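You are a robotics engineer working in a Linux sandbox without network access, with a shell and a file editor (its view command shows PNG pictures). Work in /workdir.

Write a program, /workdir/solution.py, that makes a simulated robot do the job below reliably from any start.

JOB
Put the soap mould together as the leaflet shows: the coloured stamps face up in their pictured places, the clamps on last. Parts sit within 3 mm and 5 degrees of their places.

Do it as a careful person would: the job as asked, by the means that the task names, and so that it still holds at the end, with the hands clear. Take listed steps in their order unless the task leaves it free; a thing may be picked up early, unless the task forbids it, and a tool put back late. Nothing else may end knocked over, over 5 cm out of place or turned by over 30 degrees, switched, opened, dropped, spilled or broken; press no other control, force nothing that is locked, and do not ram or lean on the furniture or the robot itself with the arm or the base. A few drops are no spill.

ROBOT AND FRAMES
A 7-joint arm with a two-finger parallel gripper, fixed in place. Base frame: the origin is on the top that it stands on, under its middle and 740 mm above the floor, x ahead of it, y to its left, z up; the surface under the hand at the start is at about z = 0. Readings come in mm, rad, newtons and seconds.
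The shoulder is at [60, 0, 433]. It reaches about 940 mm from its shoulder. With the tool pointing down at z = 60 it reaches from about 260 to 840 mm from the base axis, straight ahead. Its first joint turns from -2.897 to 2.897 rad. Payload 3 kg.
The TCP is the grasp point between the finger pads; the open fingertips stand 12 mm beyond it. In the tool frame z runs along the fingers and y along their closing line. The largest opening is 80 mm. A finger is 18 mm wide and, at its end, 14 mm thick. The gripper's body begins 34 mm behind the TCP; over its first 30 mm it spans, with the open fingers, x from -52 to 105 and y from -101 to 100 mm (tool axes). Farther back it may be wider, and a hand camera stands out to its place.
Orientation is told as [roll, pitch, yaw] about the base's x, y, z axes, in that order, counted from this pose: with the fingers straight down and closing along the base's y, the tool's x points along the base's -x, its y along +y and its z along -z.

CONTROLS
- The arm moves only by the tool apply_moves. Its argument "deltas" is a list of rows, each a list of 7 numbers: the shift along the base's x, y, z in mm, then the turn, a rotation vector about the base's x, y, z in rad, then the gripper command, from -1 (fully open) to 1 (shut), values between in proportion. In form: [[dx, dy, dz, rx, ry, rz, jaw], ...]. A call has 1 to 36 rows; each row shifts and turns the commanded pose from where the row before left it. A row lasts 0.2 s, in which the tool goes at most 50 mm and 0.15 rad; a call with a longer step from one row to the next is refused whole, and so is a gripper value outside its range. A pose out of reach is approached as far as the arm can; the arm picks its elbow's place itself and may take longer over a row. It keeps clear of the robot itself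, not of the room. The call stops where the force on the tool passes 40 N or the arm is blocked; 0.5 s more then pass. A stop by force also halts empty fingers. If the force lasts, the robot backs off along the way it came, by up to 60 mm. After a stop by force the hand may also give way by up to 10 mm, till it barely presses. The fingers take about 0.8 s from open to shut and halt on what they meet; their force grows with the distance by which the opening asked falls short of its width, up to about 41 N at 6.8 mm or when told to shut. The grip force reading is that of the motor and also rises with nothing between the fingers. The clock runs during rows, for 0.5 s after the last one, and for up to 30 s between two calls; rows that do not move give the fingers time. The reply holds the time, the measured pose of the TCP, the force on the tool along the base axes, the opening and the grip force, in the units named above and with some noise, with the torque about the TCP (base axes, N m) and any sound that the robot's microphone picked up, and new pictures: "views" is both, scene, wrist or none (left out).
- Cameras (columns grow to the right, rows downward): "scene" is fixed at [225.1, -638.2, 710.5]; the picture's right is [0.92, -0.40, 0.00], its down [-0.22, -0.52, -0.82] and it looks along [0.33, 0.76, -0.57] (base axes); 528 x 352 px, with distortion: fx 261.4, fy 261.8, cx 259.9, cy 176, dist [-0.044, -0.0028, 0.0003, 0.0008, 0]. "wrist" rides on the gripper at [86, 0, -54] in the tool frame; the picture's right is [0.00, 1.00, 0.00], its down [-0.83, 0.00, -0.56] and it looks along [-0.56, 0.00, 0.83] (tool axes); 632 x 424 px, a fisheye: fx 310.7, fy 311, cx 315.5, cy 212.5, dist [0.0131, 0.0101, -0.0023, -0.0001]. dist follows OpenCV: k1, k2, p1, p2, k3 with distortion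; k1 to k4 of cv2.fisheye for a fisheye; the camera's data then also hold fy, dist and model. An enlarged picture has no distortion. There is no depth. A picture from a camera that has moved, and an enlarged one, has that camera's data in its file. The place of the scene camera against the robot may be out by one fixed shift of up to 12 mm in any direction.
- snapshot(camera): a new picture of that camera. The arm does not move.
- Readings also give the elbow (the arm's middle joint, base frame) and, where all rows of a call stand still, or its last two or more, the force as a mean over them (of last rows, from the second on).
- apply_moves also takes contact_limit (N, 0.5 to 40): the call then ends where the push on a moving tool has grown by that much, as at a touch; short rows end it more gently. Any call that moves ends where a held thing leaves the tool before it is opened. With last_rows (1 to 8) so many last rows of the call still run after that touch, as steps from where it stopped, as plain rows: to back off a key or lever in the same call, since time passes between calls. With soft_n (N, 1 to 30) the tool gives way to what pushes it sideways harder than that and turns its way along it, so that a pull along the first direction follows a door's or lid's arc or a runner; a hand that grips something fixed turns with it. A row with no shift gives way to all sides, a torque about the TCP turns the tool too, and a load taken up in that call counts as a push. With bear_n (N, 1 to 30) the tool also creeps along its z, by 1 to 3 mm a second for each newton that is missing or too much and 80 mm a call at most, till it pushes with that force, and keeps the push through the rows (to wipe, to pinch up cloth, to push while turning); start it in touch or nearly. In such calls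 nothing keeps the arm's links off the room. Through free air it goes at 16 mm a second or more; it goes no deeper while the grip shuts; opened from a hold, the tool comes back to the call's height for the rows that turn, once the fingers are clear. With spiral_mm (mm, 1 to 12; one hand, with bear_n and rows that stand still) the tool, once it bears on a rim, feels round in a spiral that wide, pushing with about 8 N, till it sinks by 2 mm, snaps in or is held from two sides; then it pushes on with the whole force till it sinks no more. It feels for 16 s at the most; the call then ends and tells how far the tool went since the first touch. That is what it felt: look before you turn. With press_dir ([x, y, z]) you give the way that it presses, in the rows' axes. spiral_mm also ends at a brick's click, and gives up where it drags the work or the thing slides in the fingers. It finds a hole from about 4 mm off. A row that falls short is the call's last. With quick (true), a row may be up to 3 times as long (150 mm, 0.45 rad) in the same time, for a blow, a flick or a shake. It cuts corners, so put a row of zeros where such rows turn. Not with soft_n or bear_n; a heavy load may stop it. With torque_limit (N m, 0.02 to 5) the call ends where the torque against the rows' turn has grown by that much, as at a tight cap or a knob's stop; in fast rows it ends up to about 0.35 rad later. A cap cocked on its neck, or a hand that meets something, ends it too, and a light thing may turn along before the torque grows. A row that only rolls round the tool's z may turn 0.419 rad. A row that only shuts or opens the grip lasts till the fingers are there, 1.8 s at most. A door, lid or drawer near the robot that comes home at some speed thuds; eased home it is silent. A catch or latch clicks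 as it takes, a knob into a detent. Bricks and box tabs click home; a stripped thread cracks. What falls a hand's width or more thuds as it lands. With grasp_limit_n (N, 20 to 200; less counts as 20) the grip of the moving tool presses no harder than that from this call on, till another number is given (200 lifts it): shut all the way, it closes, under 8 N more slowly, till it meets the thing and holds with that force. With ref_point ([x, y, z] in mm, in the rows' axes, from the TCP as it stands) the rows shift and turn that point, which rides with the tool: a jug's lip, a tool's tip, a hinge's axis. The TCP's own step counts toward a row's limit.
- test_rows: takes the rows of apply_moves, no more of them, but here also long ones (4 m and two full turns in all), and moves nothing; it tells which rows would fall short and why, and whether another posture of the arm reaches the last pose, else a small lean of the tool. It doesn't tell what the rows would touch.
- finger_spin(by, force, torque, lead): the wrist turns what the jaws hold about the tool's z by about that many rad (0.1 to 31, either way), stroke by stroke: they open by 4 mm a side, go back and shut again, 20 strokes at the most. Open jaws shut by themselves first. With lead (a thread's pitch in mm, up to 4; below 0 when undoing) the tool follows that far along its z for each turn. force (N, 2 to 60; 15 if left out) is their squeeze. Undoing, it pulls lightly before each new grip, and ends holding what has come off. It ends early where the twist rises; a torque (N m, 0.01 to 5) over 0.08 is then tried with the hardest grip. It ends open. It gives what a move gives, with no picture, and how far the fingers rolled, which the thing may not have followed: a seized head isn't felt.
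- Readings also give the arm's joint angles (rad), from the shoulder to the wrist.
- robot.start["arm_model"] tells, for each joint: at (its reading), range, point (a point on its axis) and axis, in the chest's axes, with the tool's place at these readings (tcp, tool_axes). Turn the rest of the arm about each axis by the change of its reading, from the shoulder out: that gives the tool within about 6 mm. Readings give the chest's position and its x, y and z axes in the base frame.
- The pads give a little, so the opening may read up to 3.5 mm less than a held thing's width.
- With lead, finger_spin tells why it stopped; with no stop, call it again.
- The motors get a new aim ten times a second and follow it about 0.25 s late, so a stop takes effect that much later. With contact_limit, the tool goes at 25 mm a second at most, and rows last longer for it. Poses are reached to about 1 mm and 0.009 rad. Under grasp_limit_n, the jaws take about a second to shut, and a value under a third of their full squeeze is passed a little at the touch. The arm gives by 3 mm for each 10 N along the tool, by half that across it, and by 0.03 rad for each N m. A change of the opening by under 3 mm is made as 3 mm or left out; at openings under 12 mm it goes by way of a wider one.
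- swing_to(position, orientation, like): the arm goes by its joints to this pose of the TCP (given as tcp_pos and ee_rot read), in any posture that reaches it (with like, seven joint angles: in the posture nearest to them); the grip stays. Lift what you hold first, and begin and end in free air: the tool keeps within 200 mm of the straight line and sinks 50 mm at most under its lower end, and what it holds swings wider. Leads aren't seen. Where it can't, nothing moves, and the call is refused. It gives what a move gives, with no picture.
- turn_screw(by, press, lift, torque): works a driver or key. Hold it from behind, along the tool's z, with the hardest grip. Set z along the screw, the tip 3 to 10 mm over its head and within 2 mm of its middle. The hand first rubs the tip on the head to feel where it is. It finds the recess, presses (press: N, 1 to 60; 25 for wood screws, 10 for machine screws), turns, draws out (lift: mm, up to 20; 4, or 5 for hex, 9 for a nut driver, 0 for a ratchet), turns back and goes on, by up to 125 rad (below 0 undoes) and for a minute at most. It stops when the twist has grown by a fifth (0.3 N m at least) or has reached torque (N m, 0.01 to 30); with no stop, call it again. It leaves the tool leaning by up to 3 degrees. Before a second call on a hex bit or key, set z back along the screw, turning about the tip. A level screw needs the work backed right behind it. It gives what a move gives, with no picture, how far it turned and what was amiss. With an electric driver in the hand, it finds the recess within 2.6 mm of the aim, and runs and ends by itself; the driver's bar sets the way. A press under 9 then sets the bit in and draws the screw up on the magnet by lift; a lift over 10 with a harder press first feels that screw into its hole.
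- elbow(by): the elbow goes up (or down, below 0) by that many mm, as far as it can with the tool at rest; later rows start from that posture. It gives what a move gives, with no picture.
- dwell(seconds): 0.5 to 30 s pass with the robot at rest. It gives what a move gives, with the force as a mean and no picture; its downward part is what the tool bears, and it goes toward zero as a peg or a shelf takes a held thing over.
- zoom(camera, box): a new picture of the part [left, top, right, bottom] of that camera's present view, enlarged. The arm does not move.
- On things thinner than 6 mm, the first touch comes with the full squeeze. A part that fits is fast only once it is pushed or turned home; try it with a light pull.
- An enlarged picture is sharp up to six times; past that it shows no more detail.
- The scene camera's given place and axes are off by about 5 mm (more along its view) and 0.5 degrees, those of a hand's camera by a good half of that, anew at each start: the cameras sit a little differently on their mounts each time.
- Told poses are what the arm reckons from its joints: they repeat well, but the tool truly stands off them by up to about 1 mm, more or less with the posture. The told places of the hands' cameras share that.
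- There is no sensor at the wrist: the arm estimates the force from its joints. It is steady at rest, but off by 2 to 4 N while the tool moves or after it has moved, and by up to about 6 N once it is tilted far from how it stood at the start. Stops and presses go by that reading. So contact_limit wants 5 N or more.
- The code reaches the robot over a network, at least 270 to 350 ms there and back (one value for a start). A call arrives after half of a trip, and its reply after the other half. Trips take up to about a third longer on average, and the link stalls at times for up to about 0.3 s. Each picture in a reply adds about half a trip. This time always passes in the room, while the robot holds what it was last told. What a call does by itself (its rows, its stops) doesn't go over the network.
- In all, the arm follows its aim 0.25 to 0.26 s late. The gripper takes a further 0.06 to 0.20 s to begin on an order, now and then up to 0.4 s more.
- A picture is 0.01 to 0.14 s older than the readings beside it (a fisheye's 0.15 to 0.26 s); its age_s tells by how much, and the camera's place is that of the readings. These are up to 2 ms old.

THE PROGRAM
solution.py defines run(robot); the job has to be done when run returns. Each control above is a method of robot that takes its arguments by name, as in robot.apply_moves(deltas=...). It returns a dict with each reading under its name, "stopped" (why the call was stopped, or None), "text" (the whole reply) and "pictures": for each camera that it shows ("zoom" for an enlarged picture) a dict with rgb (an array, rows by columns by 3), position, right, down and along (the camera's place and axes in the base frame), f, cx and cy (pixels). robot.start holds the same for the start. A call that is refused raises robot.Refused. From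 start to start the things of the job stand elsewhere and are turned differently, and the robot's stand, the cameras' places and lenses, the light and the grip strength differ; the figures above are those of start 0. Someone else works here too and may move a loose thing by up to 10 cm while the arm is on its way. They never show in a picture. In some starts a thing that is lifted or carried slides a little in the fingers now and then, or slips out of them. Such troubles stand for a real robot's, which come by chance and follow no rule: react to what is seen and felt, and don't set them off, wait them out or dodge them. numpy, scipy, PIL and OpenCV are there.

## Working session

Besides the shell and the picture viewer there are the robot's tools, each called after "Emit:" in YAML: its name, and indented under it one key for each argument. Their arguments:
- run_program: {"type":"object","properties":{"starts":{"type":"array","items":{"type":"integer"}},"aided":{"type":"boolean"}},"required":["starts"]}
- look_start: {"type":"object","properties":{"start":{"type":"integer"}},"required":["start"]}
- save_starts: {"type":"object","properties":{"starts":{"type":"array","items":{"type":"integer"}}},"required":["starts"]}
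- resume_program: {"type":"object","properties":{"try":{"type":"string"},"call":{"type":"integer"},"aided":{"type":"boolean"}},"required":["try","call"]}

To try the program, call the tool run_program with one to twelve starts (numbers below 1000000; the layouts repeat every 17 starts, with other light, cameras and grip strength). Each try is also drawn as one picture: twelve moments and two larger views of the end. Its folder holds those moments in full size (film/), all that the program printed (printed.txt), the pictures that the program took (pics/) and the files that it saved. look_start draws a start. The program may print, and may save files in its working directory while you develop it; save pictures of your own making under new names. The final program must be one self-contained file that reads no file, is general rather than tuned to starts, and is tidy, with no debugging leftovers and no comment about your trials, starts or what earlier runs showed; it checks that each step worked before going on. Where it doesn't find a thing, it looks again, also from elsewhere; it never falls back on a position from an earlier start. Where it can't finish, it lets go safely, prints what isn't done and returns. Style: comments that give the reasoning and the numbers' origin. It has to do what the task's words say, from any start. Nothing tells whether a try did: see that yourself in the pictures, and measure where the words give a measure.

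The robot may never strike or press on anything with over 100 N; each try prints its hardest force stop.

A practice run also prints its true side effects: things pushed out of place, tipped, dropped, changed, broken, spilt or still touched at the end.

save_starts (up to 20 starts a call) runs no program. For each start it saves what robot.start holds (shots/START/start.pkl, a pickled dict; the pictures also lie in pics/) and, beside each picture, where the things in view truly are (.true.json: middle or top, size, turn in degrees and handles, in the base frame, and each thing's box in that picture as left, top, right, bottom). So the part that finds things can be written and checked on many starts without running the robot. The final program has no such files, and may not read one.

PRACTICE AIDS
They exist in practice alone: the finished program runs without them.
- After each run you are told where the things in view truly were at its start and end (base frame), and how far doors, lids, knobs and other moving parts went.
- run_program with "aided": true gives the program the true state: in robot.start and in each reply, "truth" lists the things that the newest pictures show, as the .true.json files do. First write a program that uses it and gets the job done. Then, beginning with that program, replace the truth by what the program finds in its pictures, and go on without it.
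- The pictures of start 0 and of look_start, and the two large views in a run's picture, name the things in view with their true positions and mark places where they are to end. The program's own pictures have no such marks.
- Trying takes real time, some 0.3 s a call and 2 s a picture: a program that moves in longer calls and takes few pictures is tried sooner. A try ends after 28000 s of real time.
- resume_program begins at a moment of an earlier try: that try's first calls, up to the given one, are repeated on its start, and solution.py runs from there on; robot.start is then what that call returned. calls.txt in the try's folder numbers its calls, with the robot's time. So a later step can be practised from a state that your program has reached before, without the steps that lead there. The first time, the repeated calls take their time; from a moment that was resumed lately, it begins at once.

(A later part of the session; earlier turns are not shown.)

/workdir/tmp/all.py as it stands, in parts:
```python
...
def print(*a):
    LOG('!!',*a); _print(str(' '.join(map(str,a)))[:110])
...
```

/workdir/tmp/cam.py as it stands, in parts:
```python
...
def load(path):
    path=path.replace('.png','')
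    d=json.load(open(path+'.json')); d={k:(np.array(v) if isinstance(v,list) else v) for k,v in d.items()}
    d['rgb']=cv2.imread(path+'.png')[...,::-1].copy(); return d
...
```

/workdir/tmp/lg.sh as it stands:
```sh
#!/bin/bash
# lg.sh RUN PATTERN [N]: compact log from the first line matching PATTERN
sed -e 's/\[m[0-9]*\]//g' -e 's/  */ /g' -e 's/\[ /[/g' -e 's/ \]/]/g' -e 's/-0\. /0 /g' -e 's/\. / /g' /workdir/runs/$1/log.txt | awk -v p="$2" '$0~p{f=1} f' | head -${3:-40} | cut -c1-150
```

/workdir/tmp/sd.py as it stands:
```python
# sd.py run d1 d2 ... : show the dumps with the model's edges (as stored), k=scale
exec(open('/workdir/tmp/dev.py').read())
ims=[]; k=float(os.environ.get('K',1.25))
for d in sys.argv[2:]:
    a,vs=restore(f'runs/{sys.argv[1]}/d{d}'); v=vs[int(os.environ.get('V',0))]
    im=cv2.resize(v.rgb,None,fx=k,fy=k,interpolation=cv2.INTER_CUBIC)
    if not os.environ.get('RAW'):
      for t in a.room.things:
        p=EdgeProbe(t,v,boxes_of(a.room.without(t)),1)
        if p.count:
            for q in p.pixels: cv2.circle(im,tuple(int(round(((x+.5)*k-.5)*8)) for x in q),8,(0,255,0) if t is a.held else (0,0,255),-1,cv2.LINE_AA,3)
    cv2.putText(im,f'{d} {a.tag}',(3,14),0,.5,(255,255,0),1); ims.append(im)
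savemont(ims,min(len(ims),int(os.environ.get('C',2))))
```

Emit:
run_program:
  starts: [105,106,109,113]
  aided: true

```text
start 105: the program ran to its end; ended at 1407 s after 774 calls; force stops 3, the hardest at 109 N; side effects: none; picture: runs/024_start105/film.png
truly, at the start (base frame, mm): pink soap stamp middle [257.0, -184.0, 6.0], turned -4.0 degrees; orange soap stamp middle [175.0, 43.0, 6.0], turned 176.0 degrees; yellow soap stamp middle [177.0, -99.0, 6.0], turned 85.0 degrees; green soap stamp middle [371.0, -175.0, 6.0], turned -42.0 degrees; purple soap stamp middle [581.0, 15.0, 6.0], turned 99.0 degrees; blue soap stamp middle [270.0, -64.0, 6.0], turned -78.0 degrees; dark mould clamp middle [-6.0, 369.0, 14.0], turned -1.0 degrees; dark mould clamp middle [248.0, 567.0, 20.0], turned -90.0 degrees; long divider middle [296.0, 567.0, 29.0], turned -90.0 degrees; mould side middle [344.0, 566.0, 33.0], turned -90.0 degrees; mould side middle [392.0, 566.0, 33.0], turned 90.0 degrees; short divider middle [350.0, -35.0, 29.0], turned -90.0 degrees; short divider middle [392.0, -35.0, 29.0], turned -90.0 degrees; mould end middle [454.0, 236.0, 23.0], turned -69.0 degrees; mould end middle [549.0, -125.0, 6.0], turned -2.0 degrees; slotted rest middle [413.0, -35.0, 10.0], turned -90.0 degrees
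truly, at the end (base frame, mm): pink soap stamp middle [276.0, 306.0, 26.0], turned -90.0 degrees; orange soap stamp middle [276.0, 250.0, 26.0], turned -90.0 degrees; yellow soap stamp middle [277.0, 194.0, 26.0], turned -90.0 degrees; green soap stamp middle [200.0, 306.0, 26.0], turned -90.0 degrees; purple soap stamp middle [200.0, 250.0, 26.0], turned -90.0 degrees; blue soap stamp middle [201.0, 194.0, 26.0], turned -90.0 degrees; dark mould clamp middle [-6.0, 369.0, 14.0], turned -1.0 degrees; dark mould clamp middle [248.0, 567.0, 20.0], turned -90.0 degrees; long divider middle [217.0, 226.0, 56.0], turned -91.0 degrees; mould side middle [158.0, 249.0, 43.0], turned -90.0 degrees; mould side middle [318.0, 250.0, 43.0], turned 90.0 degrees; short divider middle [350.0, -35.0, 29.0], turned -90.0 degrees; short divider middle [392.0, -35.0, 29.0], turned -90.0 degrees; mould end middle [237.0, 338.0, 47.0], turned -180.0 degrees; mould end middle [238.0, 162.0, 47.0], turned -180.0 degrees; soap mould base middle [235.0, 250.0, 12.0], turned -90.0 degrees
pink stamp: the base is not where it was
pink stamp: the base is not where it was
pink stamp: the base is not where it was
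pink stamp: the base is not where it was
yellow stamp: the yellow stamp is not under the hand
yellow stamp: the yellow stamp slipped out
long divider: the arm fell short
long divider: the arm fell short
long divider: no clear way
long divider: no clear way
long divider: no clear way
long divider: no clear way
long divider: no clear way
long divider: no clear way
long divider: no clear way
long divider: no clear way
long divider: no clear way
long divider: no clear way
freeing the hand: no clear way
freeing the hand: no clear way
freeing the hand: no clear way
Not done: long divider, short divider, short divider, clamp, clamp

start 106: the program ran to its end; ended at 436 s after 189 calls; force stops 0; side effects: none; picture: runs/024_start106/film.png
truly, at the start (base frame, mm): pink soap stamp middle [458.0, 260.0, 6.0], turned 46.0 degrees; orange soap stamp middle [464.0, 468.0, 6.0], turned -120.0 degrees; yellow soap stamp middle [362.0, -15.0, 6.0], turned -82.0 degrees; green soap stamp middle [207.0, 156.0, 6.0], turned -95.0 degrees; purple soap stamp middle [292.0, 157.0, 6.0], turned 55.0 degrees; blue soap stamp middle [199.0, 96.0, 6.0], turned -94.0 degrees; dark mould clamp middle [216.0, 766.0, 14.0], turned 109.0 degrees; dark mould clamp middle [350.0, 690.0, 20.0], turned -87.0 degrees; long divider middle [398.0, 692.0, 29.0], turned -87.0 degrees; mould side middle [446.0, 695.0, 33.0], turned -87.0 degrees; mould side middle [494.0, 697.0, 33.0], turned 93.0 degrees; short divider middle [374.0, 113.0, 29.0], turned -86.0 degrees; short divider middle [416.0, 116.0, 29.0], turned -86.0 degrees; mould end middle [632.0, 33.0, 23.0], turned 95.0 degrees; mould end middle [500.0, 122.0, 29.0], turned -86.0 degrees; soap mould base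 middle [285.0, 400.0, 12.0], turned -90.0 degrees
truly, at the end (base frame, mm): pink soap stamp middle [326.0, 456.0, 26.0], turned -90.0 degrees; orange soap stamp middle [326.0, 400.0, 26.0], turned 90.0 degrees; yellow soap stamp middle [326.0, 344.0, 26.0], turned -90.0 degrees; green soap stamp middle [110.0, 178.0, 6.0], turned -94.0 degrees; purple soap stamp middle [292.0, 157.0, 6.0], turned 55.0 degrees; blue soap stamp middle [199.0, 96.0, 6.0], turned -94.0 degrees; dark mould clamp middle [216.0, 766.0, 14.0], turned 109.0 degrees; dark mould clamp middle [350.0, 690.0, 20.0], turned -87.0 degrees; long divider middle [398.0, 692.0, 29.0], turned -87.0 degrees; mould side middle [446.0, 695.0, 33.0], turned -87.0 degrees; mould side middle [494.0, 697.0, 33.0], turned 93.0 degrees; short divider middle [374.0, 113.0, 29.0], turned -86.0 degrees; short divider middle [416.0, 116.0, 29.0], turned -86.0 degrees; mould end middle [632.0, 33.0, 23.0], turned 95.0 degrees; mould end middle [500.0, 122.0, 29.0], turned -86.0 degrees; soap mould base middle [285.0, 400.0, 12.0], turned -90.0 degrees
green stamp: the green stamp is not under the hand
green stamp: the green stamp is not where it was
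green stamp: the green stamp cannot be reached
green stamp: the green stamp cannot be reached
green stamp: the green stamp cannot be reached
green stamp: the green stamp cannot be reached
green stamp: the green stamp cannot be reached
green stamp: the green stamp cannot be reached
green stamp: the green stamp cannot be reached
green stamp: the green stamp cannot be reached
green stamp: the green stamp cannot be reached
green stamp: the green stamp cannot be reached
Not done: green stamp, purple stamp, blue stamp, side, side, end, end, long divider, short divider, short divi

start 109: the program ran to its end; ended at 1089 s after 676 calls; force stops 1, the hardest at 40 N; side effects: none; picture: runs/024_start109/film.png
truly, at the start (base frame, mm): pink soap stamp middle [479.0, -84.0, 6.0], turned -18.0 degrees; orange soap stamp middle [212.0, -21.0, 6.0], turned -129.0 degrees; yellow soap stamp middle [68.0, -163.0, 6.0], turned -56.0 degrees; green soap stamp middle [230.0, -346.0, 6.0], turned -6.0 degrees; purple soap stamp middle [558.0, -51.0, 6.0], turned 59.0 degrees; blue soap stamp middle [181.0, -71.0, 6.0], turned -134.0 degrees; dark mould clamp middle [440.0, 329.0, 14.0], turned 57.0 degrees; dark mould clamp middle [654.0, 281.0, 20.0], turned -150.0 degrees; long divider middle [678.0, 239.0, 29.0], turned -150.0 degrees; mould side middle [702.0, 198.0, 33.0], turned -150.0 degrees; mould side middle [725.0, 156.0, 33.0], turned 30.0 degrees; short divider middle [307.0, -169.0, 29.0], turned -132.0 degrees; short divider middle [338.0, -197.0, 29.0], turned -132.0 degrees; mould end middle [369.0, -226.0, 29.0], turned -132.0 degrees; mould end middle [481.0, -351.0, 23.0], turned -14.0 degrees; leaflet middle [710.0, -152.0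, 133.0], turned -136.0 degrees
truly, at the end (base frame, mm): pink soap stamp middle [483.0, 92.0, 26.0], turned 45.0 degrees; orange soap stamp middle [443.0, 53.0, 26.0], turned -135.0 degrees; yellow soap stamp middle [403.0, 13.0, 26.0], turned -135.0 degrees; green soap stamp middle [429.0, 146.0, 26.0], turned -135.0 degrees; purple soap stamp middle [390.0, 106.0, 26.0], turned -135.0 degrees; blue soap stamp middle [350.0, 67.0, 26.0], turned 45.0 degrees; dark mould clamp middle [440.0, 329.0, 14.0], turned 57.0 degrees; dark mould clamp middle [654.0, 281.0, 20.0], turned -150.0 degrees; long divider middle [456.0, 91.0, 76.0], turned -135.0 degrees; mould side middle [473.0, 23.0, 43.0], turned 45.0 degrees; mould side middle [360.0, 137.0, 43.0], turned -135.0 degrees; short divider middle [307.0, -169.0, 29.0], turned -132.0 degrees; short divider middle [338.0, -197.0, 29.0], turned -132.0 degrees; mould end middle [354.0, 17.0, 47.0], turned -45.0 degrees; mould end middle [479.0, 142.0, 47.0], turned 135.0 degrees; soap mould base middle [414.0, 82.0, 12.0], turned -135.0 degrees
side: the side does not go in
long divider: the long divider is not where it was
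long divider: the long divider does not go in
long divider: no clear way
long divider: no clear way
long divider: no clear way
long divider: no clear way
long divider: no clear way
long divider: no clear way
long divider: no clear way
long divider: no clear way
long divider: no clear way
long divider: no clear way
freeing the hand: no clear way
freeing the hand: no clear way
freeing the hand: no clear way
Not done: long divider, short divider, short divider, clamp, clamp

start 113: the program ran to its end; ended at 1688 s after 872 calls; force stops 0; side effects: none; picture: runs/024_start113/film.png
truly, at the start (base frame, mm): pink soap stamp middle [485.0, 54.0, 6.0], turned 113.0 degrees; orange soap stamp middle [295.0, -251.0, 6.0], turned 169.0 degrees; yellow soap stamp middle [631.0, -50.0, 6.0], turned 84.0 degrees; green soap stamp middle [219.0, -191.0, 6.0], turned -73.0 degrees; purple soap stamp middle [267.0, -24.0, 6.0], turned -57.0 degrees; blue soap stamp middle [454.0, -224.0, 6.0], turned -138.0 degrees; dark mould clamp middle [184.0, 524.0, 14.0], turned 64.0 degrees; dark mould clamp middle [351.0, 526.0, 20.0], turned -77.0 degrees; long divider middle [398.0, 537.0, 29.0], turned -77.0 degrees; mould side middle [444.0, 548.0, 33.0], turned -77.0 degrees; mould side middle [491.0, 559.0, 33.0], turned 103.0 degrees; short divider middle [412.0, -92.0, 29.0], turned -89.0 degrees; short divider middle [454.0, -91.0, 29.0], turned -89.0 degrees; mould end middle [496.0, -91.0, 29.0], turned -89.0 degrees; mould end middle [538.0, -90.0, 29.0], turned -89.0 degrees; leaflet middle [645.0, 239.0, 133.0], turned -90.0 degrees
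truly, at the end (base frame, mm): pink soap stamp middle [326.0, 256.0, 26.0], turned 90.0 degrees; orange soap stamp middle [326.0, 200.0, 26.0], turned 90.0 degrees; green soap stamp middle [250.0, 256.0, 26.0], turned -90.0 degrees; purple soap stamp middle [250.0, 200.0, 26.0], turned -90.0 degrees; blue soap stamp middle [250.0, 144.0, 26.0], turned -90.0 degrees; dark mould clamp middle [184.0, 524.0, 14.0], turned 64.0 degrees; dark mould clamp middle [351.0, 526.0, 20.0], turned -77.0 degrees; long divider middle [-75.0, 500.0, 2.0], turned -175.0 degrees; mould side middle [368.0, 200.0, 43.0], turned 90.0 degrees; mould side middle [208.0, 200.0, 43.0], turned -90.0 degrees; short divider middle [412.0, -91.0, 29.0], turned -90.0 degrees; short divider middle [454.0, -91.0, 29.0], turned -90.0 degrees; mould end middle [287.0, 288.0, 47.0], turned 180.0 degrees; mould end middle [288.0, 112.0, 47.0], turned 0.0 degrees; slotted rest middle [397.0, 537.0, 10.0], turned -77.0 degrees; soap mould base middle [285.0, 200.0, 12.0], turned -90.0 degrees
purple stamp: the purple stamp is not under the hand
purple stamp: the purple stamp is not where it was
long divider: the long divider does not go in
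long divider: the long divider does not go in
long divider: the long divider does not go in
long divider: the long divider has slid too far in the fingers
long divider: no clear way
long divider: the long divider is not where it was
long divider: the long divider is not where it was
long divider: the long divider is not where it was
long divider: the long divider is not where it was
long divider: the long divider is not where it was
long divider: the long divider is not where it was
Not done: long divider, short divider, short divider, clamp, clamp
```

```bash
cd /workdir; tmp/lg.sh 024_start105 'cal' 24 | cut -c1-330; grep -n -B3 -A2 STOP runs/024_start105/log.txt | sed -e 's/\[m[0-9]*\]//g' -e 's/  */ /g' | cut -c1-170
```

```text
cal 0.56 [234.6 249.7 12.] [-1.6 0 6.4 -0.4 -0.3 -0.1]
[d4] lacks []
 drag [40 0 0.] [234.6 249.7 30.] [0 0 -1.]
[d5] near 0.66 [-0.8 0.1 -0.3 0.1 -0.1 -0.1]
 STOP stopped in row 4: the force on the tool passed its limit at 109 N (the readings are from a [234.7 250 36.6]
 found base [0.4 5.4 0.8 -0.1 0.4 0.2]
 drag [30 0 0.] [240.1 250 30.5] [0 0 -1.]
[d6] near 0.63 [-0.4 -5.6 -0.7 0.1 -0.4 -0.3]
 STOP stopped in row 4: the force on the tool passed its limit at 50 N (the readings are from af [240.5 250 36.5]
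 found base [0.4 -0.4 1 0.5 0.1 0.]
 drag [40 0 0.] [234.1 250 30.8] [0 0 -1.]
[d7] near 0.65 [-0.5 0.5 -1.1 -0.6 -0.1 0.1]
 STOP stopped in row 4: the force on the tool passed its limit at 63 N (the readings are from af [234.4 250.6 36.4]
 found base [0.6 5.8 1 -0.1 0.4 0.4]
pink stamp t=200
[d8] inspect 0.82 [257.1 -183.5 4.8] up [0 0 1.] [1.1 0.3 -0.4 0 -0.1 0.4]
 true-est [-0.5 0 1.3] tilt 0 est 0.1
 plan 3.5 seat [-1 0 12.9] lean 10 bite 6
[d9] near 0.82 [0.1 0.3 0.1 0 0 -0.2]
 width 35.2
[d10] held 0.83 [-0.1 0.5 0.8 0 0.7 0.]
 true-est [0.3 -0.8 -0.4] tilt 0 est 0.9
 base 0.38 [-0.4 1 -0.8 0 -0.2 -0.6]
 found base [0.2 1.1 -0.1 -0.2 -0.1 -0.3]
12-[d4] lacks []
13- drag [40. 0. 0.] [234.6 249.7 30. ] [ 0. 0. -1.]
14-[d5] near 0.66 [-0.8 0.1 -0.3 0.1 -0.1 -0.1]
15: STOP stopped in row 4: the force on the tool passed its limit at 109 N (the readings are from a [234.7 250. 36.6]
16- found base [ 0.4 5.4 0.8 -0.1 0.4 0.2]
17- drag [30. 0. 0.] [240.1 250. 30.5] [ 0. 0. -1.]
18-[d6] near 0.63 [-0.4 -5.6 -0.7 0.1 -0.4 -0.3]
19: STOP stopped in row 4: the force on the tool passed its limit at 50 N (the readings are from af [240.5 250. 36.5]
20- found base [ 0.4 -0.4 1. 0.5 0.1 0. ]
21- drag [40. 0. 0.] [234.1 250. 30.8] [ 0. 0. -1.]
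22-[d7] near 0.65 [-0.5 0.5 -1.1 -0.6 -0.1 0.1]
23: STOP stopped in row 4: the force on the tool passed its limit at 63 N (the readings are from af [234.4 250.6 36.4]
24- found base [ 0.6 5.8 1. -0.1 0.4 0.4]
25-pink stamp t=200
--
141-[d50] held 0.82 [-0.6 0.8 0.1 -0. -0.6 0.2]
142- true-est [-0.3 -1.5 0.5] tilt 0 est 0.9
143- base 0.65 [ 0.3 0.6 -0.5 -0. 0. 0.1]
144: STOP stopped in row 7: the held thing left the tool; the commanded pose is now the measured one [278.1 193.7 102. ]
145-!! yellow stamp: the yellow stamp slipped out
146-[d51] confirm yellow stamp 0.87 above/beside [0.4 0.3]
```

```bash
cd /workdir && tmp/lg.sh 024_start105 '^long div' 22;  tmp/lg.sh 024_start109 '^long div' 36
```

```text
long divider t=1245
[d121] inspect 0.62 [296.1 566.8 30.1] up [0 0 1.] [-0.1 -0.3 -0.6 0 0 -0.1]
 true-est [-0.2 -0.1 -1.1] tilt 0 est 0.3
 plan 1.1 seat [10 0 15.] lean 0 bite 20
[d122] near 0.61 [2.3 -0.5 0.7 0.1 0 0.1]
 width 3.5
[d123] held 0.60 [-0.9 -0.2 -2.5 0.2 -3 0.1]
 held again 0.72 [13.2 -0.3 -9.2 0.7 -12.2 0.5]
 true-est [-14.1 0.3 5.] tilt 3 est 11.6
 base 0.74 [0.3 -0.4 0 0 -0.2 -0.]
[d124] held 0.68 [0.4 0 0.2 0.1 0.4 0.1]
 held again 0.71 [-11.7 0.3 4.8 0 5.8 -0.3]
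 true-est [-2 -0.1 -0.5] tilt 8 est 5.7
 hover 0.59 [-0.3 -0.1 0.2 0.1 0 -0.1]
[d125] held 0.67 [-2.7 -0.4 -0.2 -0.3 3.6 0.4]
 held again 0.73 [-7.5 0.1 6.5 -0.5 14 -0.4]
 true-est [2.3 0.3 -2.4] tilt 16 est 14.4
 peck (0, 0) short 19.4 above 47.8 beside 16.2 [-7.8 0.1 25.9 -0.2 14.3 -0.8] stop [-0.1 -0.3 2.6]
[d126] held 0.68 [1.1 -0.1 0.3 0.1 -0.7 0.1]
 held again 0.73 [3.5 -0.1 1.4 0.1 -0.1 0.2]
 true-est [-1.2 0.7 -4.2] tilt 2 est 0.4
 hover 0.65 [-0.4 0 0.1 0 0 -0.]
long divider t=841
[d102]!! long divider: the long divider is not where it was
[d103][d104][d105] inspect 0.54 [678 238.1 29.5] up [0 0 1.] [0 0.4 0.5 -0.3 0.3 -180.]
 true-est [-0.4 -0.8 -0.5] tilt 0 est 0.2
 plan 1.0 seat [1 0 16.4] lean 10 bite 20
[d106] near 0.64 [0.1 -0.9 0.5 0 0 -0.]
 width 3.2
[d107] held 0.80 [1.4 -1.1 0.5 -0.1 -0.7 -0.3]
 true-est [-1.8 0.8 -1.6] tilt 1 est 0.7
 base 0.57 [-0.5 -0.6 0.2 0.1 -0.1 -0.]
[d108] held 0.84 [-1 -0.2 -0.2 -0.1 -0.2 -0.1]
 true-est [-0.8 0.5 -0.8] tilt 1 est 0.4
 hover 0.49 [0.2 -0.2 0.4 -0.1 -0.1 0.1]
[d109] held 0.81 [1.7 0 0.8 -0.1 0.4 0.]
 true-est [-2.8 0.4 -2.] tilt 2 est 0.3
 peck (0, 0) short 42.9 above 44.3 beside 1.3 [1.1 0.4 43.8 0.1 0.4 -0.] stop [-1.5 0.3 -0.4]
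[d110] held 0.81 [0.3 0.1 -0.1 0 0.5 0.1]
 held again 0.82 [1.5 0.1 0.2 0 0.6 0.1]
 true-est [-4.2 0.6 -2.3] tilt 2 est 0.7
 hover 0.51 [-0.1 -0.2 0 0 0 0.]
 STOP stopped in row 14: the force on the tool passed its limit at 40 N (the readings are from a [418.4 79.7 86.4]
[d111] held 0.66 [-2 0.4 -1.5 0.2 2.9 -0.6]
 held again 0.75 [-7.4 0.1 0.2 -0.5 14.1 0.3]
 true-est [-0.4 0 -1.4] tilt 17 est 14.6
 peck (0, 0) short 23.8 above 46.6 beside 15.4 [-6.8 0.8 24.2 -0.6 14.6 0.3] stop [-2.4 0.2 1.1]
[d112] held 0.74 [0.4 0 0.6 0.1 -2.3 -0.3]
 held again 0.78 [-1.5 -0.4 6.6 0.5 5.6 0.4]
 true-est [2 1.3 -7.4] tilt 2 est 5.8
 hover 0.55 [-0.2 -0.3 0.1 0 0 0.]
[d113] held 0.68 [0.5 0 2.2 0.2 -1.2 -0.3]
 held again 0.81 [1.8 0 -2.5 0.2 -12.9 -0.3]
 true-est [1.5 0.4 -5.3] tilt 16 est 13.4
 peck (0.9, 0) short 30.1 above 48.3 beside 9.9 [2.1 -0.4 27.5 0.4 -13.5 -0.3] stop [-2.4 -2.6 1.2]
[d114] held 0.80 [0.9 0.2 -1.1 0 -1.2 -0.1]
 held again 0.82 [6.4 0.2 -3 -0.1 -3.6 -0.2]
 true-est [-4.3 0.2 -2.] tilt 2 est 2.6
```

```bash
cd /workdir; python3 tmp/sd.py 024_start109 107 108; cp tmp/a.png tmp/b.png; python3 tmp/sd.py 024_start105 123 124; python3 -c "
import cv2,numpy as np
a=np.vstack([cv2.imread('/workdir/tmp/b.png'),cv2.imread('/workdir/tmp/a.png')]); cv2.imwrite('/workdir/tmp/a.png',a)"
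```

```text
(no output)
```

View /workdir/tmp/a.png

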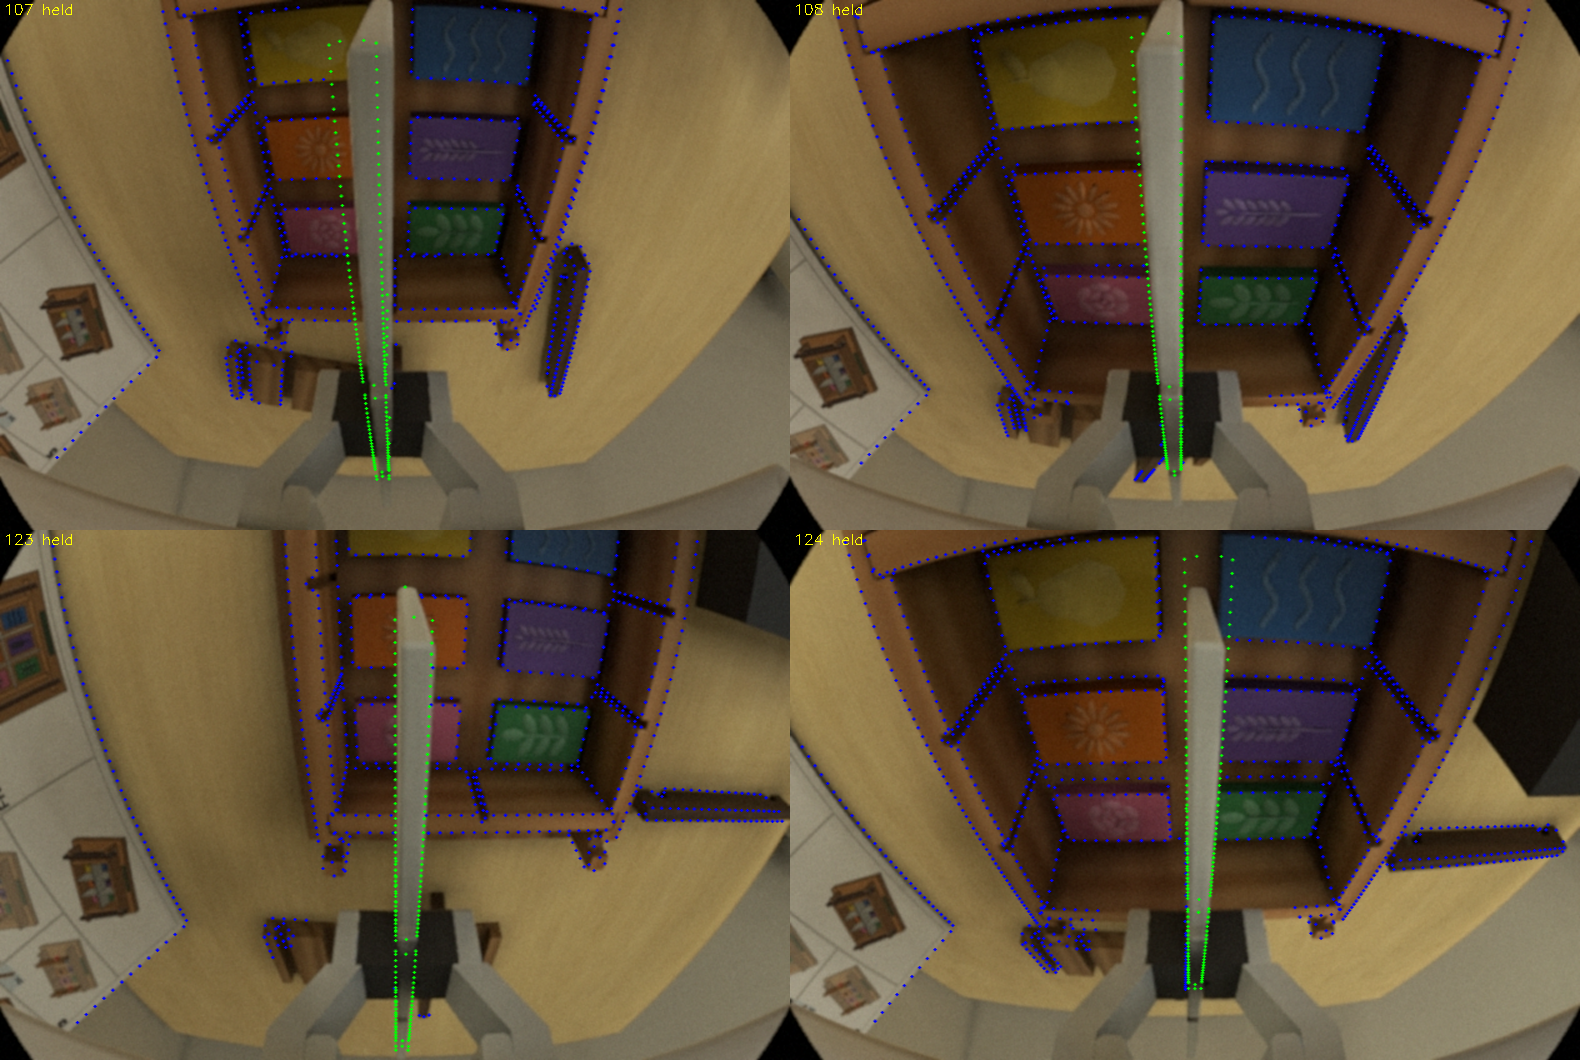

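```bash
cd /workdir && for r in 024_start105 024_start109; do grep -n -m1 -B9 -A3 'fell short\|divider does not go' runs/$r/log.txt | sed -e 's/\[m[0-9]*\]//g' -e 's/  */ /g' | cut -c1-170; tail -12 runs/$r/calls.txt | cut -c1-200; done
```

```text
367- peck (0, 0) short 39.1 above 40.7 beside 0.8 [-0. -0.1 38.6 -0.2 1.4 0.3] stop [ 0.6 -0.9 -0.5]
368-[d128] held 0.76 [-0.1 -0.4 -0.2 -0.1 0.1 0. ]
369- held again 0.77 [-0.7 -0.5 -4. 0.3 2.4 -0. ]
370- true-est [-0.8 0.6 1.5] tilt 5 est 2.3
371- hover 0.70 [-0.1 -0.1 -0.1 0. 0.1 -0.1]
372-[d129] held 0.60 [-0.5 0.6 -1.2 -0.2 1.1 -0.3]
373- held again 0.74 [ 1.2 0.6 11.3 -0.3 11.5 -0.3]
374- true-est [-1.3 0.2 -9.5] tilt 7 est 11.5
375- peck (0.9, 0) short 33.8 above 62.6 beside 8.3 [ 2. -0.1 45.1 -0.1 11.4 -0.4] stop [-0.6 -0.8 -0.2]
376:!! long divider: the arm fell short
377-!! long divider: the arm fell short
378-!! long divider: no clear way
379- refused [ 1.1 0.6 0. 2.3 2.8 -0.6 -3.4] [ 1.2 -0.1 0. 2.4 0.3 0.5 -2.2] [236.4 236.5 140.4] [229.9 520.7 420. ]
655 1366.8 s apply_moves
656 1370.2 s apply_moves
657 1373.3 s apply_moves
658 1376.6 s apply_moves
659 1379.8 s apply_moves
660 1382.9 s apply_moves
661 1386.2 s apply_moves
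662 1389.6 s apply_moves
663 1397.7 s apply_moves
664 1401.2 s apply_moves
665 1403.0 s apply_moves
666 1407.0 s apply_moves
344- peck (1.8, 0) short 24.3 above 24.5 beside 1.5 [ 1.3 0.3 24. -0.3 -0.3 -0.2] stop [-3.3 0. 0.9]
345-[d122] held 0.79 [ 0.1 0.1 0.2 -0. -0. -0. ]
346- held again 0.79 [ 0.1 0.1 0.2 -0. -0. -0. ]
347- true-est [-0.5 0.3 -1.8] tilt 5 est 0.4
348- hover 0.48 [-0. 0.1 -0.2 0. -0.1 0. ]
349-[d123] held 0.67 [-0.5 0. -0.1 0.1 1.9 -0.6]
350- held again 0.78 [-1.8 -0.5 7.5 0.5 15.5 0.5]
351- true-est [ 0.1 1.1 -9.6] tilt 16 est 16.1
352- peck (-1.8, 0) short 25.8 above 57.7 beside 13.2 [-3.3 -0.2 32.9 0.7 16.1 0.9] stop [-2.1 -0.9 -1.6]
353:!! long divider: the long divider does not go in
354- refused [-0.5 0.4 0.8 2.4 2.4 -0.3 -3. ] [-1. 0.3 0. 2.6 0. 0.1 -0. ] [417. 80.3 175.4] [ 292.2 -403.1 175. ]
355- refused [-0.5 0.4 0.8 2.4 2.4 -0.3 -3. ] [-0.6 -0.4 0. 2.6 0.1 0.6 -0.5] [417. 80.3 175.4] [ 464.6 -241.6 420. ]
356- refused [-0.5 0.4 0.8 2.4 2.4 -0.3 -3. ] [-1. -0.3 0. 2.5 0. 0.8 -0. ] [417. 80.3 175.4] [ 292.2 -403.1 420. ]
547 1045.0 s apply_moves
548 1048.2 s apply_moves
549 1051.2 s apply_moves
550 1053.9 s apply_moves
551 1056.6 s apply_moves
552 1059.8 s apply_moves
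553 1063.0 s apply_moves
554 1071.0 s apply_moves
555 1079.1 s apply_moves
556 1082.9 s apply_moves
557 1084.4 s apply_moves
558 1088.5 s apply_moves
```

```bash
cd /workdir && tmp/lg.sh 024_start113 '^long div' 400 | grep -v 'hover\|held 0' | grep -n 'plan\|near\|peck\|!!\|inspect\|SOUND\|STOP' | cut -c1-130 | head -60
```

```text
2:[d85] inspect 0.69 [397.8 536.7 30.4] up [0 0 1.] [-0.1 -0.2 0.3 0.2 -0.5 -179.9]
4: plan 1.2 seat [-10 0 15.] lean 0 bite 20
5:[d86] near 0.49 [-2.8 0.6 0 0.1 0 -0.]
13: peck (0, 0) short 21.5 above 32.3 beside 4.7 [1.6 0 22.8 -0.1 -6.3 0.6] stop [0.2 -0.4 2.6]
17: peck (0, 0) short 21.2 above 22.3 beside 1.6 [0.8 -0.2 20.5 -0.3 -1.2 0.4] stop [-0.6 -0.6 1.2]
21: peck (0.9, 0) short 22.3 above 23.0 beside 1.6 [1.1 0.7 21.5 0 -1 0.1] stop [-0.2 -1.1 0.3]
25: peck (-0.9, 0) short 19.9 above 19.5 beside 1.4 [1 -0.1 18 -0.1 -0.9 0.2] stop [-0.9 0.7 0.1]
29: peck (0, 0.7) short 18.9 above 19.1 beside 1.7 [1.3 0.6 18.1 -0.2 -0.7 0.] stop [-1.4 -1.3 1.4]
33: peck (0, -0.7) short 19.9 above 19.7 beside 2.0 [1.6 -0.7 19.1 0.1 -0.4 0.1] stop [-1.3 -1.2 1.3]
37: peck (1.8, 0) short 19.8 above 20.6 beside 2.0 [1.9 0.1 20.5 -0.1 -0.1 0.2] stop [-0.8 -1.1 2.7]
41: peck (-1.8, 0) short 19.7 above 21.1 beside 1.4 [-1.3 -0.1 20.6 0.3 0.3 -0.] stop [-1.5 -1.9 2.3]
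42:!! long divider: the long divider does not go in
47:[d106] inspect 0.69 [24.9 508.1 23.4] up [0 0 1.] [9.7 -1.4 -0.1 -0.6 0.3 179.1]
49: plan 1.2 seat [10 0 15.] lean 0 bite 20
50:[d107] near 0.69 [1.9 0.2 0.4 0 0 0.2]
56: peck (0, 0) short 22.8 above 28.6 beside 3.5 [-1.5 0.1 22.4 0.4 4.1 0.6] stop [0.9 -0.5 2.4]
60: peck (0, 0) short 20.8 above 21.4 beside 1.5 [-1.1 0.1 20.1 0.2 0.9 0.1] stop [-0.8 -1.4 4.6]
64: peck (0.9, 0) short 20.0 above 19.6 beside 1.1 [0.6 -0.6 19.4 0.2 0.1 0.1] stop [-0.5 -1.6 5.2]
68: peck (-0.9, 0) short 21.0 above 22.1 beside 3.2 [-2.5 0 20 0.4 1.4 0.3] stop [0.1 -1.6 0.9]
72: peck (0, 0.7) short 18.9 above 20.1 beside 0.8 [-0.3 0.3 19 0 0.8 0.2] stop [-0.1 -1 0.4]
76: peck (0, -0.7) short 18.7 above 20.1 beside 1.4 [-0.9 0 18.8 0.4 0.9 0.2] stop [-0.8 -2.5 5.4]
80: peck (1.8, 0) short 18.1 above 18.3 beside 1.5 [1.3 0.2 17.9 0.2 0.3 0.2] stop [-1.2 -1.9 4.9]
84: peck (-1.8, 0) short 18.2 above 18.9 beside 2.6 [-2.3 -0.2 18.3 -0.1 0.4 -0.4] stop [-1.2 -0.8 0.9]
85:!! long divider: the long divider does not go in
90:[d127] inspect 0.68 [15.7 508.6 22.7] up [0 0 1.] [-0.2 -0.2 -1.5 -0.1 0.7 -0.1]
92: plan 2.6 seat [10 0 29.] lean 0 bite 6
93:[d128] near 0.63 [0 -0.3 0.9 -0.1 0.1 0.2]
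101: peck (0, 0) short 6.3 above 8.5 beside 2.0 [1.3 0.6 6.5 0 -1.3 0.3] stop [-0.4 -0.8 1.2]
106: peck (0, 0) short 26.5 above 53.1 beside 11.7 [-2 -0.4 28.5 0.1 16 -0.4] stop [2 -1.5 1.3]
111: peck (0.9, 0) short 47.9 above 64.4 beside 3.4 [-0.6 -0.4 55.6 -0.1 5.8 -0.2] stop [-1.4 -1.9 -0.5]
116: peck (-0.9, 0) short 33.5 above 71.2 beside 23.4 [-6.8 0 34.6 0 23.8 -0.3] stop [-1.6 -0.3 0.3]
121: peck (0, 0.7) short 41.1 above 46.1 beside 6.7 [2.9 0.4 34.6 -0.4 -7.6 0.7] stop [-2.8 -0.3 0.2]
126: peck (0, -0.7) short 34.9 above 54.0 beside 9.0 [-5.1 -0.3 42 -0.2 -7.8 -0.1] stop [-2.5 0 -0.2]
131: peck (1.8, 0) short 45.0 above 52.5 beside 6.4 [2.9 0.1 41.8 0.4 -7 -0.2] stop [-2.4 0.1 -0.3]
135: peck (-1.8, 0) short 46.7 above 45.8 beside 3.5 [3.5 0.1 45.8 -0.2 0 0.1] stop [-0.9 -4 -0.1]
136:!! long divider: the long divider does not go in
139:!! long divider: the long divider has slid too far in the fingers
144:[d149] inspect 0.78 [10.1 507.2 23.2] up [0 0 -1.] [-5.6 -0.4 0.2 -179.8 -0.2 -0.]
146: plan 3.5 table [2.1 0 -17.4] lean 20 bite 20
147:[d150] near 0.70 [0.3 -0.2 -0.1 0 0 -0.3]
158:!! long divider: no clear way
161:[d152]!! long divider: the long divider is not where it was
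162:[d153][d154][d155][d156][d157][d158]!! long divider: the long divider is not where it was
163:[d159][d160][d161][d162][d163][d164][d165][d166][d167][d168][d169]!! long divider: the long divider is not where it was
164:[d170][d171][d172][d173][d174][d175][d176][d177][d178][d179][d180][d181][d182][d183][d184]!! long divider: the long divider is
165:[d185][d186][d187][d188][d189]!! long divider: the long divider is not where it was
166:[d190]!! long divider: the long divider is not where it was
167:[d191][d192] inspect 0.74 [86 532.2 2.8] up [0 1 0.] [0.3 0.2 -0.3 -0.2 0.4 -179.9]
169: plan 11.1 table [-2.1 13.2 0.] lean 20 bite 3.2
170:[d193] near 0.82 [0 -0.1 0.2 0.5 -0.1 -0.3]
175:!! Not done: long divider, short divider, short divider, clamp, clamp
```

```bash
cd /workdir && RAW=1 python3 tmp/sd.py 024_start113 84 88 91 130; grep -n 'audit' runs/024_start113/log.txt | sed -e 's/\[m[0-9]*\]//g' | cut -c1-250
```

```text
70:[d26][d27]  audit pink s 0.88/0.73 orange 0.64/0.81 yellow 0.88/0.89
146:[d55][d56]  audit pink s 0.88/0.79 orange 0.74/0.82 yellow 0.88/0.89 green  0.88/0.89 purple 0.89/0.89 blue s 0.91/0.91
183:[d69][d70]  audit pink s 0.75/0.73 orange 0.66/0.82 yellow 0.78/0.76 green  0.89/0.81 purple 0.89/0.90 blue s 0.91/0.91 side 0.73/0.71 side 0.71/0.71
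218:[d83][d84]  audit pink s 0.89/0.89 orange 0.70/0.82 yellow 0.84/0.80 green  0.87/0.69 purple 0.89/0.89 blue s 0.87/0.83 side 0.72/0.70 side 0.73/0.64 end 0.72/0.79 end 0.81/0.83
```

View /workdir/tmp/a.png

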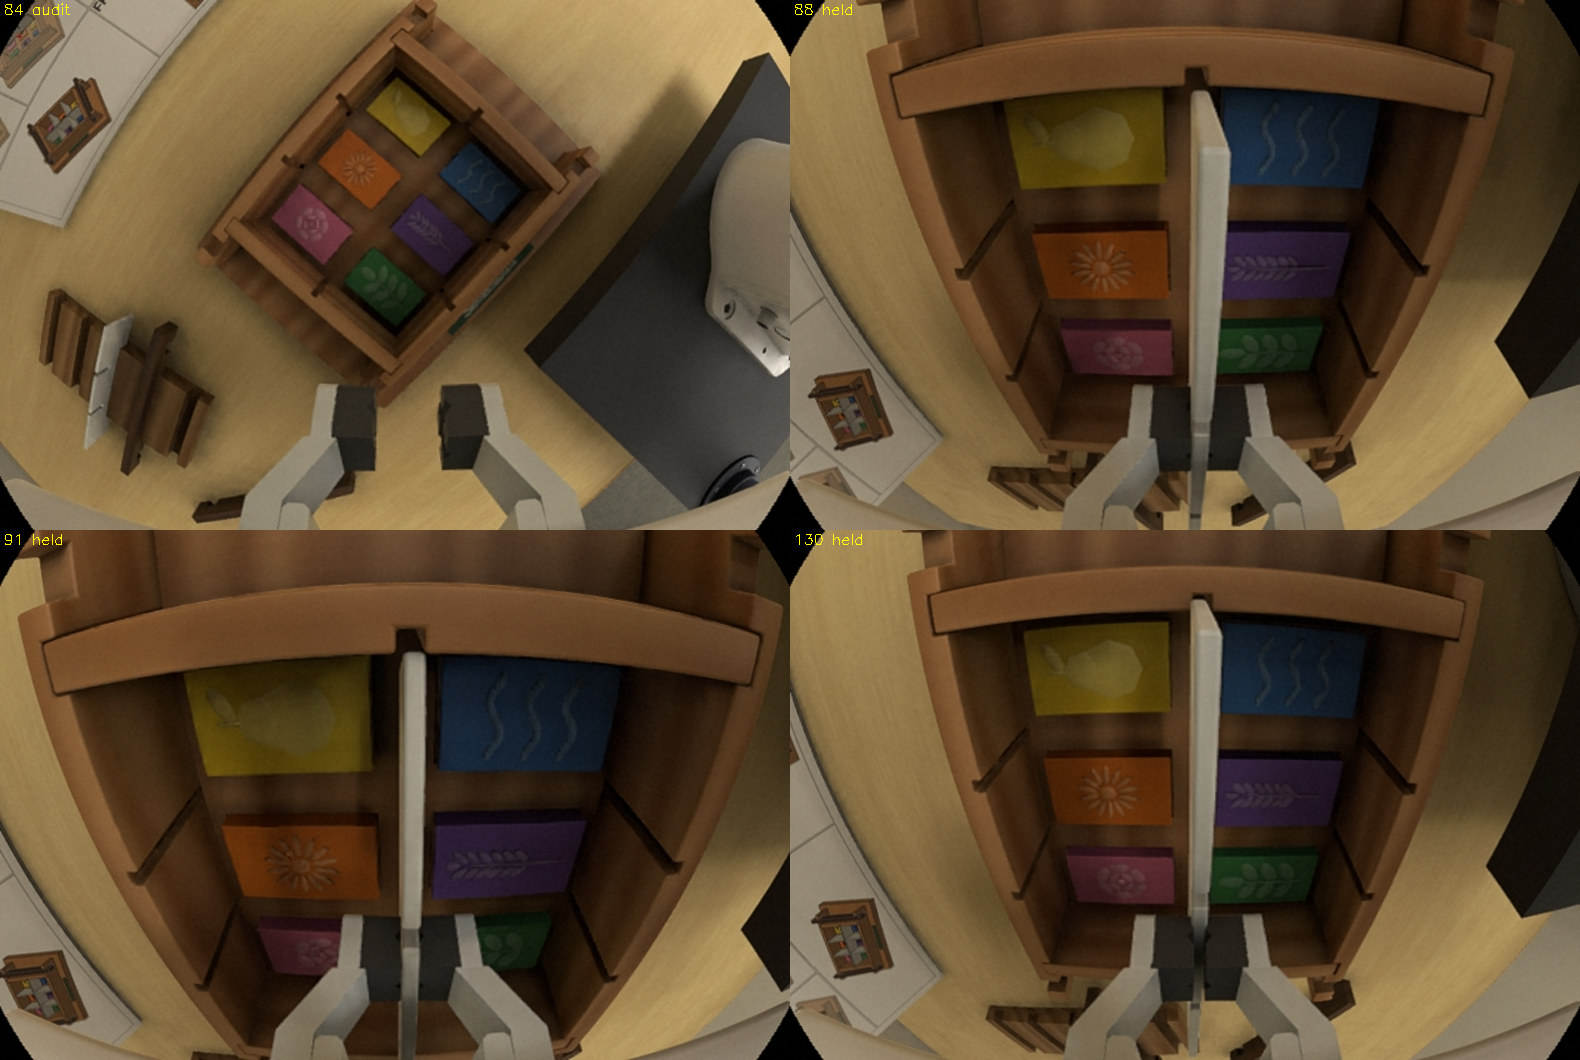

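```bash
cd /workdir && cat > tmp/j1.py <<'EOF'
import pickle,sys,numpy as np
np.set_printoptions(precision=2,suppress=True,linewidth=170)
for d in sys.argv[2:]:
    s=pickle.load(open(f'runs/{sys.argv[1]}/d{d}.pkl','rb')); print(d,s['tag'],s['joints'],s['pose'][:3,3].round(1),s['pose'][:2,0].round(2))
EOF
python3 tmp/j1.py 024_start113 87 88 89 91 95 103 108 110 120 129 131; python3 tmp/j1.py 024_start105 123 124 125 126 127 128 129; python3 tmp/j1.py 024_start109 107 108 109 111 113 115 117 119 121 123; python3 -c "
import pickle;s=pickle.load(open('/workdir/runs/024_start109/d107.pkl','rb'));print(s['start']['arm_model']['range'])"
```

```text
87 held [ 0.72  0.1  -0.02  2.82  0.02  0.22 -0.9 ] [341.5 233.9 174.8] [ 0. -1.]
88 held [ 0.4   0.33  0.34  2.96  0.36 -0.18 -1.2 ] [287.8 189.2 112.9] [-0.01 -1.  ]
89 held [ 0.4   0.49  0.31  2.91  0.33 -0.29 -1.21] [287.9 189.3  81.4] [-0.01 -1.  ]
91 held [ 0.73  0.45  0.1   2.88  0.45 -0.16 -1.18] [288.4 188.9  81.3] [-0.02 -1.  ]
95 held [ 1.4   0.49 -0.44  2.8   0.36  0.16 -0.94] [288.4 188.4  80.3] [-0.01 -0.96]
103 held [ 1.4   0.49 -0.47  2.79  0.24  0.19 -0.84] [288.1 185.7  80.6] [-0.01 -0.95]
108 held [ 0.63  0.1   0.06  2.82 -0.02  0.21 -0.86] [342.2 234.6 174.6] [ 0. -1.]
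110 held [ 0.44  0.48  0.24  2.92  0.17 -0.3  -1.08] [288.2 192.1  81.7] [-0.01 -1.  ]
120 held [ 1.09  0.44 -0.22  2.85  0.26 -0.01 -0.94] [287.9 188.3  80.5] [-0.02 -0.99]
129 held [ 0.7   0.1  -0.01  2.82 -0.01  0.22 -0.88] [341.8 234.7 176.6] [ 0.01 -1.  ]
131 held [ 0.74  0.48 -0.07  2.9  -0.11 -0.23 -0.78] [288.1 190.7  76.2] [ 0. -1.]
123 held [ 0.89  0.11  0.04  2.82 -0.    0.21 -0.64] [280.  295.4 174.7] [ 0. -1.]
124 held [ 0.84  0.31  0.26  2.68  2.2   0.04 -2.68] [238.2 248.4 124.5] [-0.01 -0.98]
125 held [ 1.06  0.46  0.06  2.6   2.24  0.04 -2.69] [237.7 238.5  87.7] [-0.01 -0.99]
126 held [ 0.45  0.62  0.71  2.49  2.11 -0.53 -2.64] [237.7 235.6 118.9] [ 0.01 -0.99]
127 held [ 0.56  0.63  0.6   2.47  2.12 -0.47 -2.64] [238.1 238.3 103.8] [ 0.01 -0.99]
128 held [ 0.5   0.63  0.66  2.45  2.17 -0.54 -2.7 ] [238.2 238.4 118.9] [ 0.   -0.99]
129 held [ 0.61  0.67  0.55  2.4   2.23 -0.54 -2.75] [237.9 238.1 103.6] [-0.   -0.98]
107 held [ 0.2   0.13  0.17  2.83  0.94  0.05 -1.34] [415.8  78.3 174.8] [-0.7  -0.69]
108 held [ 0.08  0.42  0.32  2.55  1.87 -0.06 -2.3 ] [417.   79.8 116.2] [-0.69 -0.7 ]
109 held [ 0.17  0.45  0.22  2.52  1.97 -0.03 -2.4 ] [416.8  78.4 106.6] [-0.7  -0.69]
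111 held [ 0.28  0.51  0.11  2.47  2.05  0.02 -2.46] [418.4  79.7  86.4] [-0.7 -0.7]
113 held [ 0.07  0.76  0.32  2.1   2.54 -0.56 -3.05] [415.4  77.9  86.8] [-0.7  -0.69]
115 held [ 0.03  0.57  0.31  2.35  2.4  -0.16 -2.92] [418.4  81.1  92. ] [-0.7 -0.7]
117 held [-0.09  0.65  0.46  2.26  2.36 -0.41 -2.89] [416.3  78.8 102. ] [-0.7  -0.71]
119 held [-0.09  0.67  0.48  2.25  2.33 -0.45 -2.86] [414.6  78.1 101.8] [-0.7  -0.71]
121 held [-0.08  0.7   0.46  2.24  2.29 -0.43 -2.81] [415.   77.   86.8] [-0.71 -0.7 ]
123 held [-0.08  0.69  0.47  2.26  2.24 -0.42 -2.77] [416.8  79.2  88.1] [-0.7  -0.71]
[[-2.86234, 2.86234], [-1.72788, 1.72788], [-2.86234, 2.86234], [0.10472, 3.03687], [-2.86234, 2.86234], [-0.57596, 3.12414], [-3.64774, 2.07694]]
```

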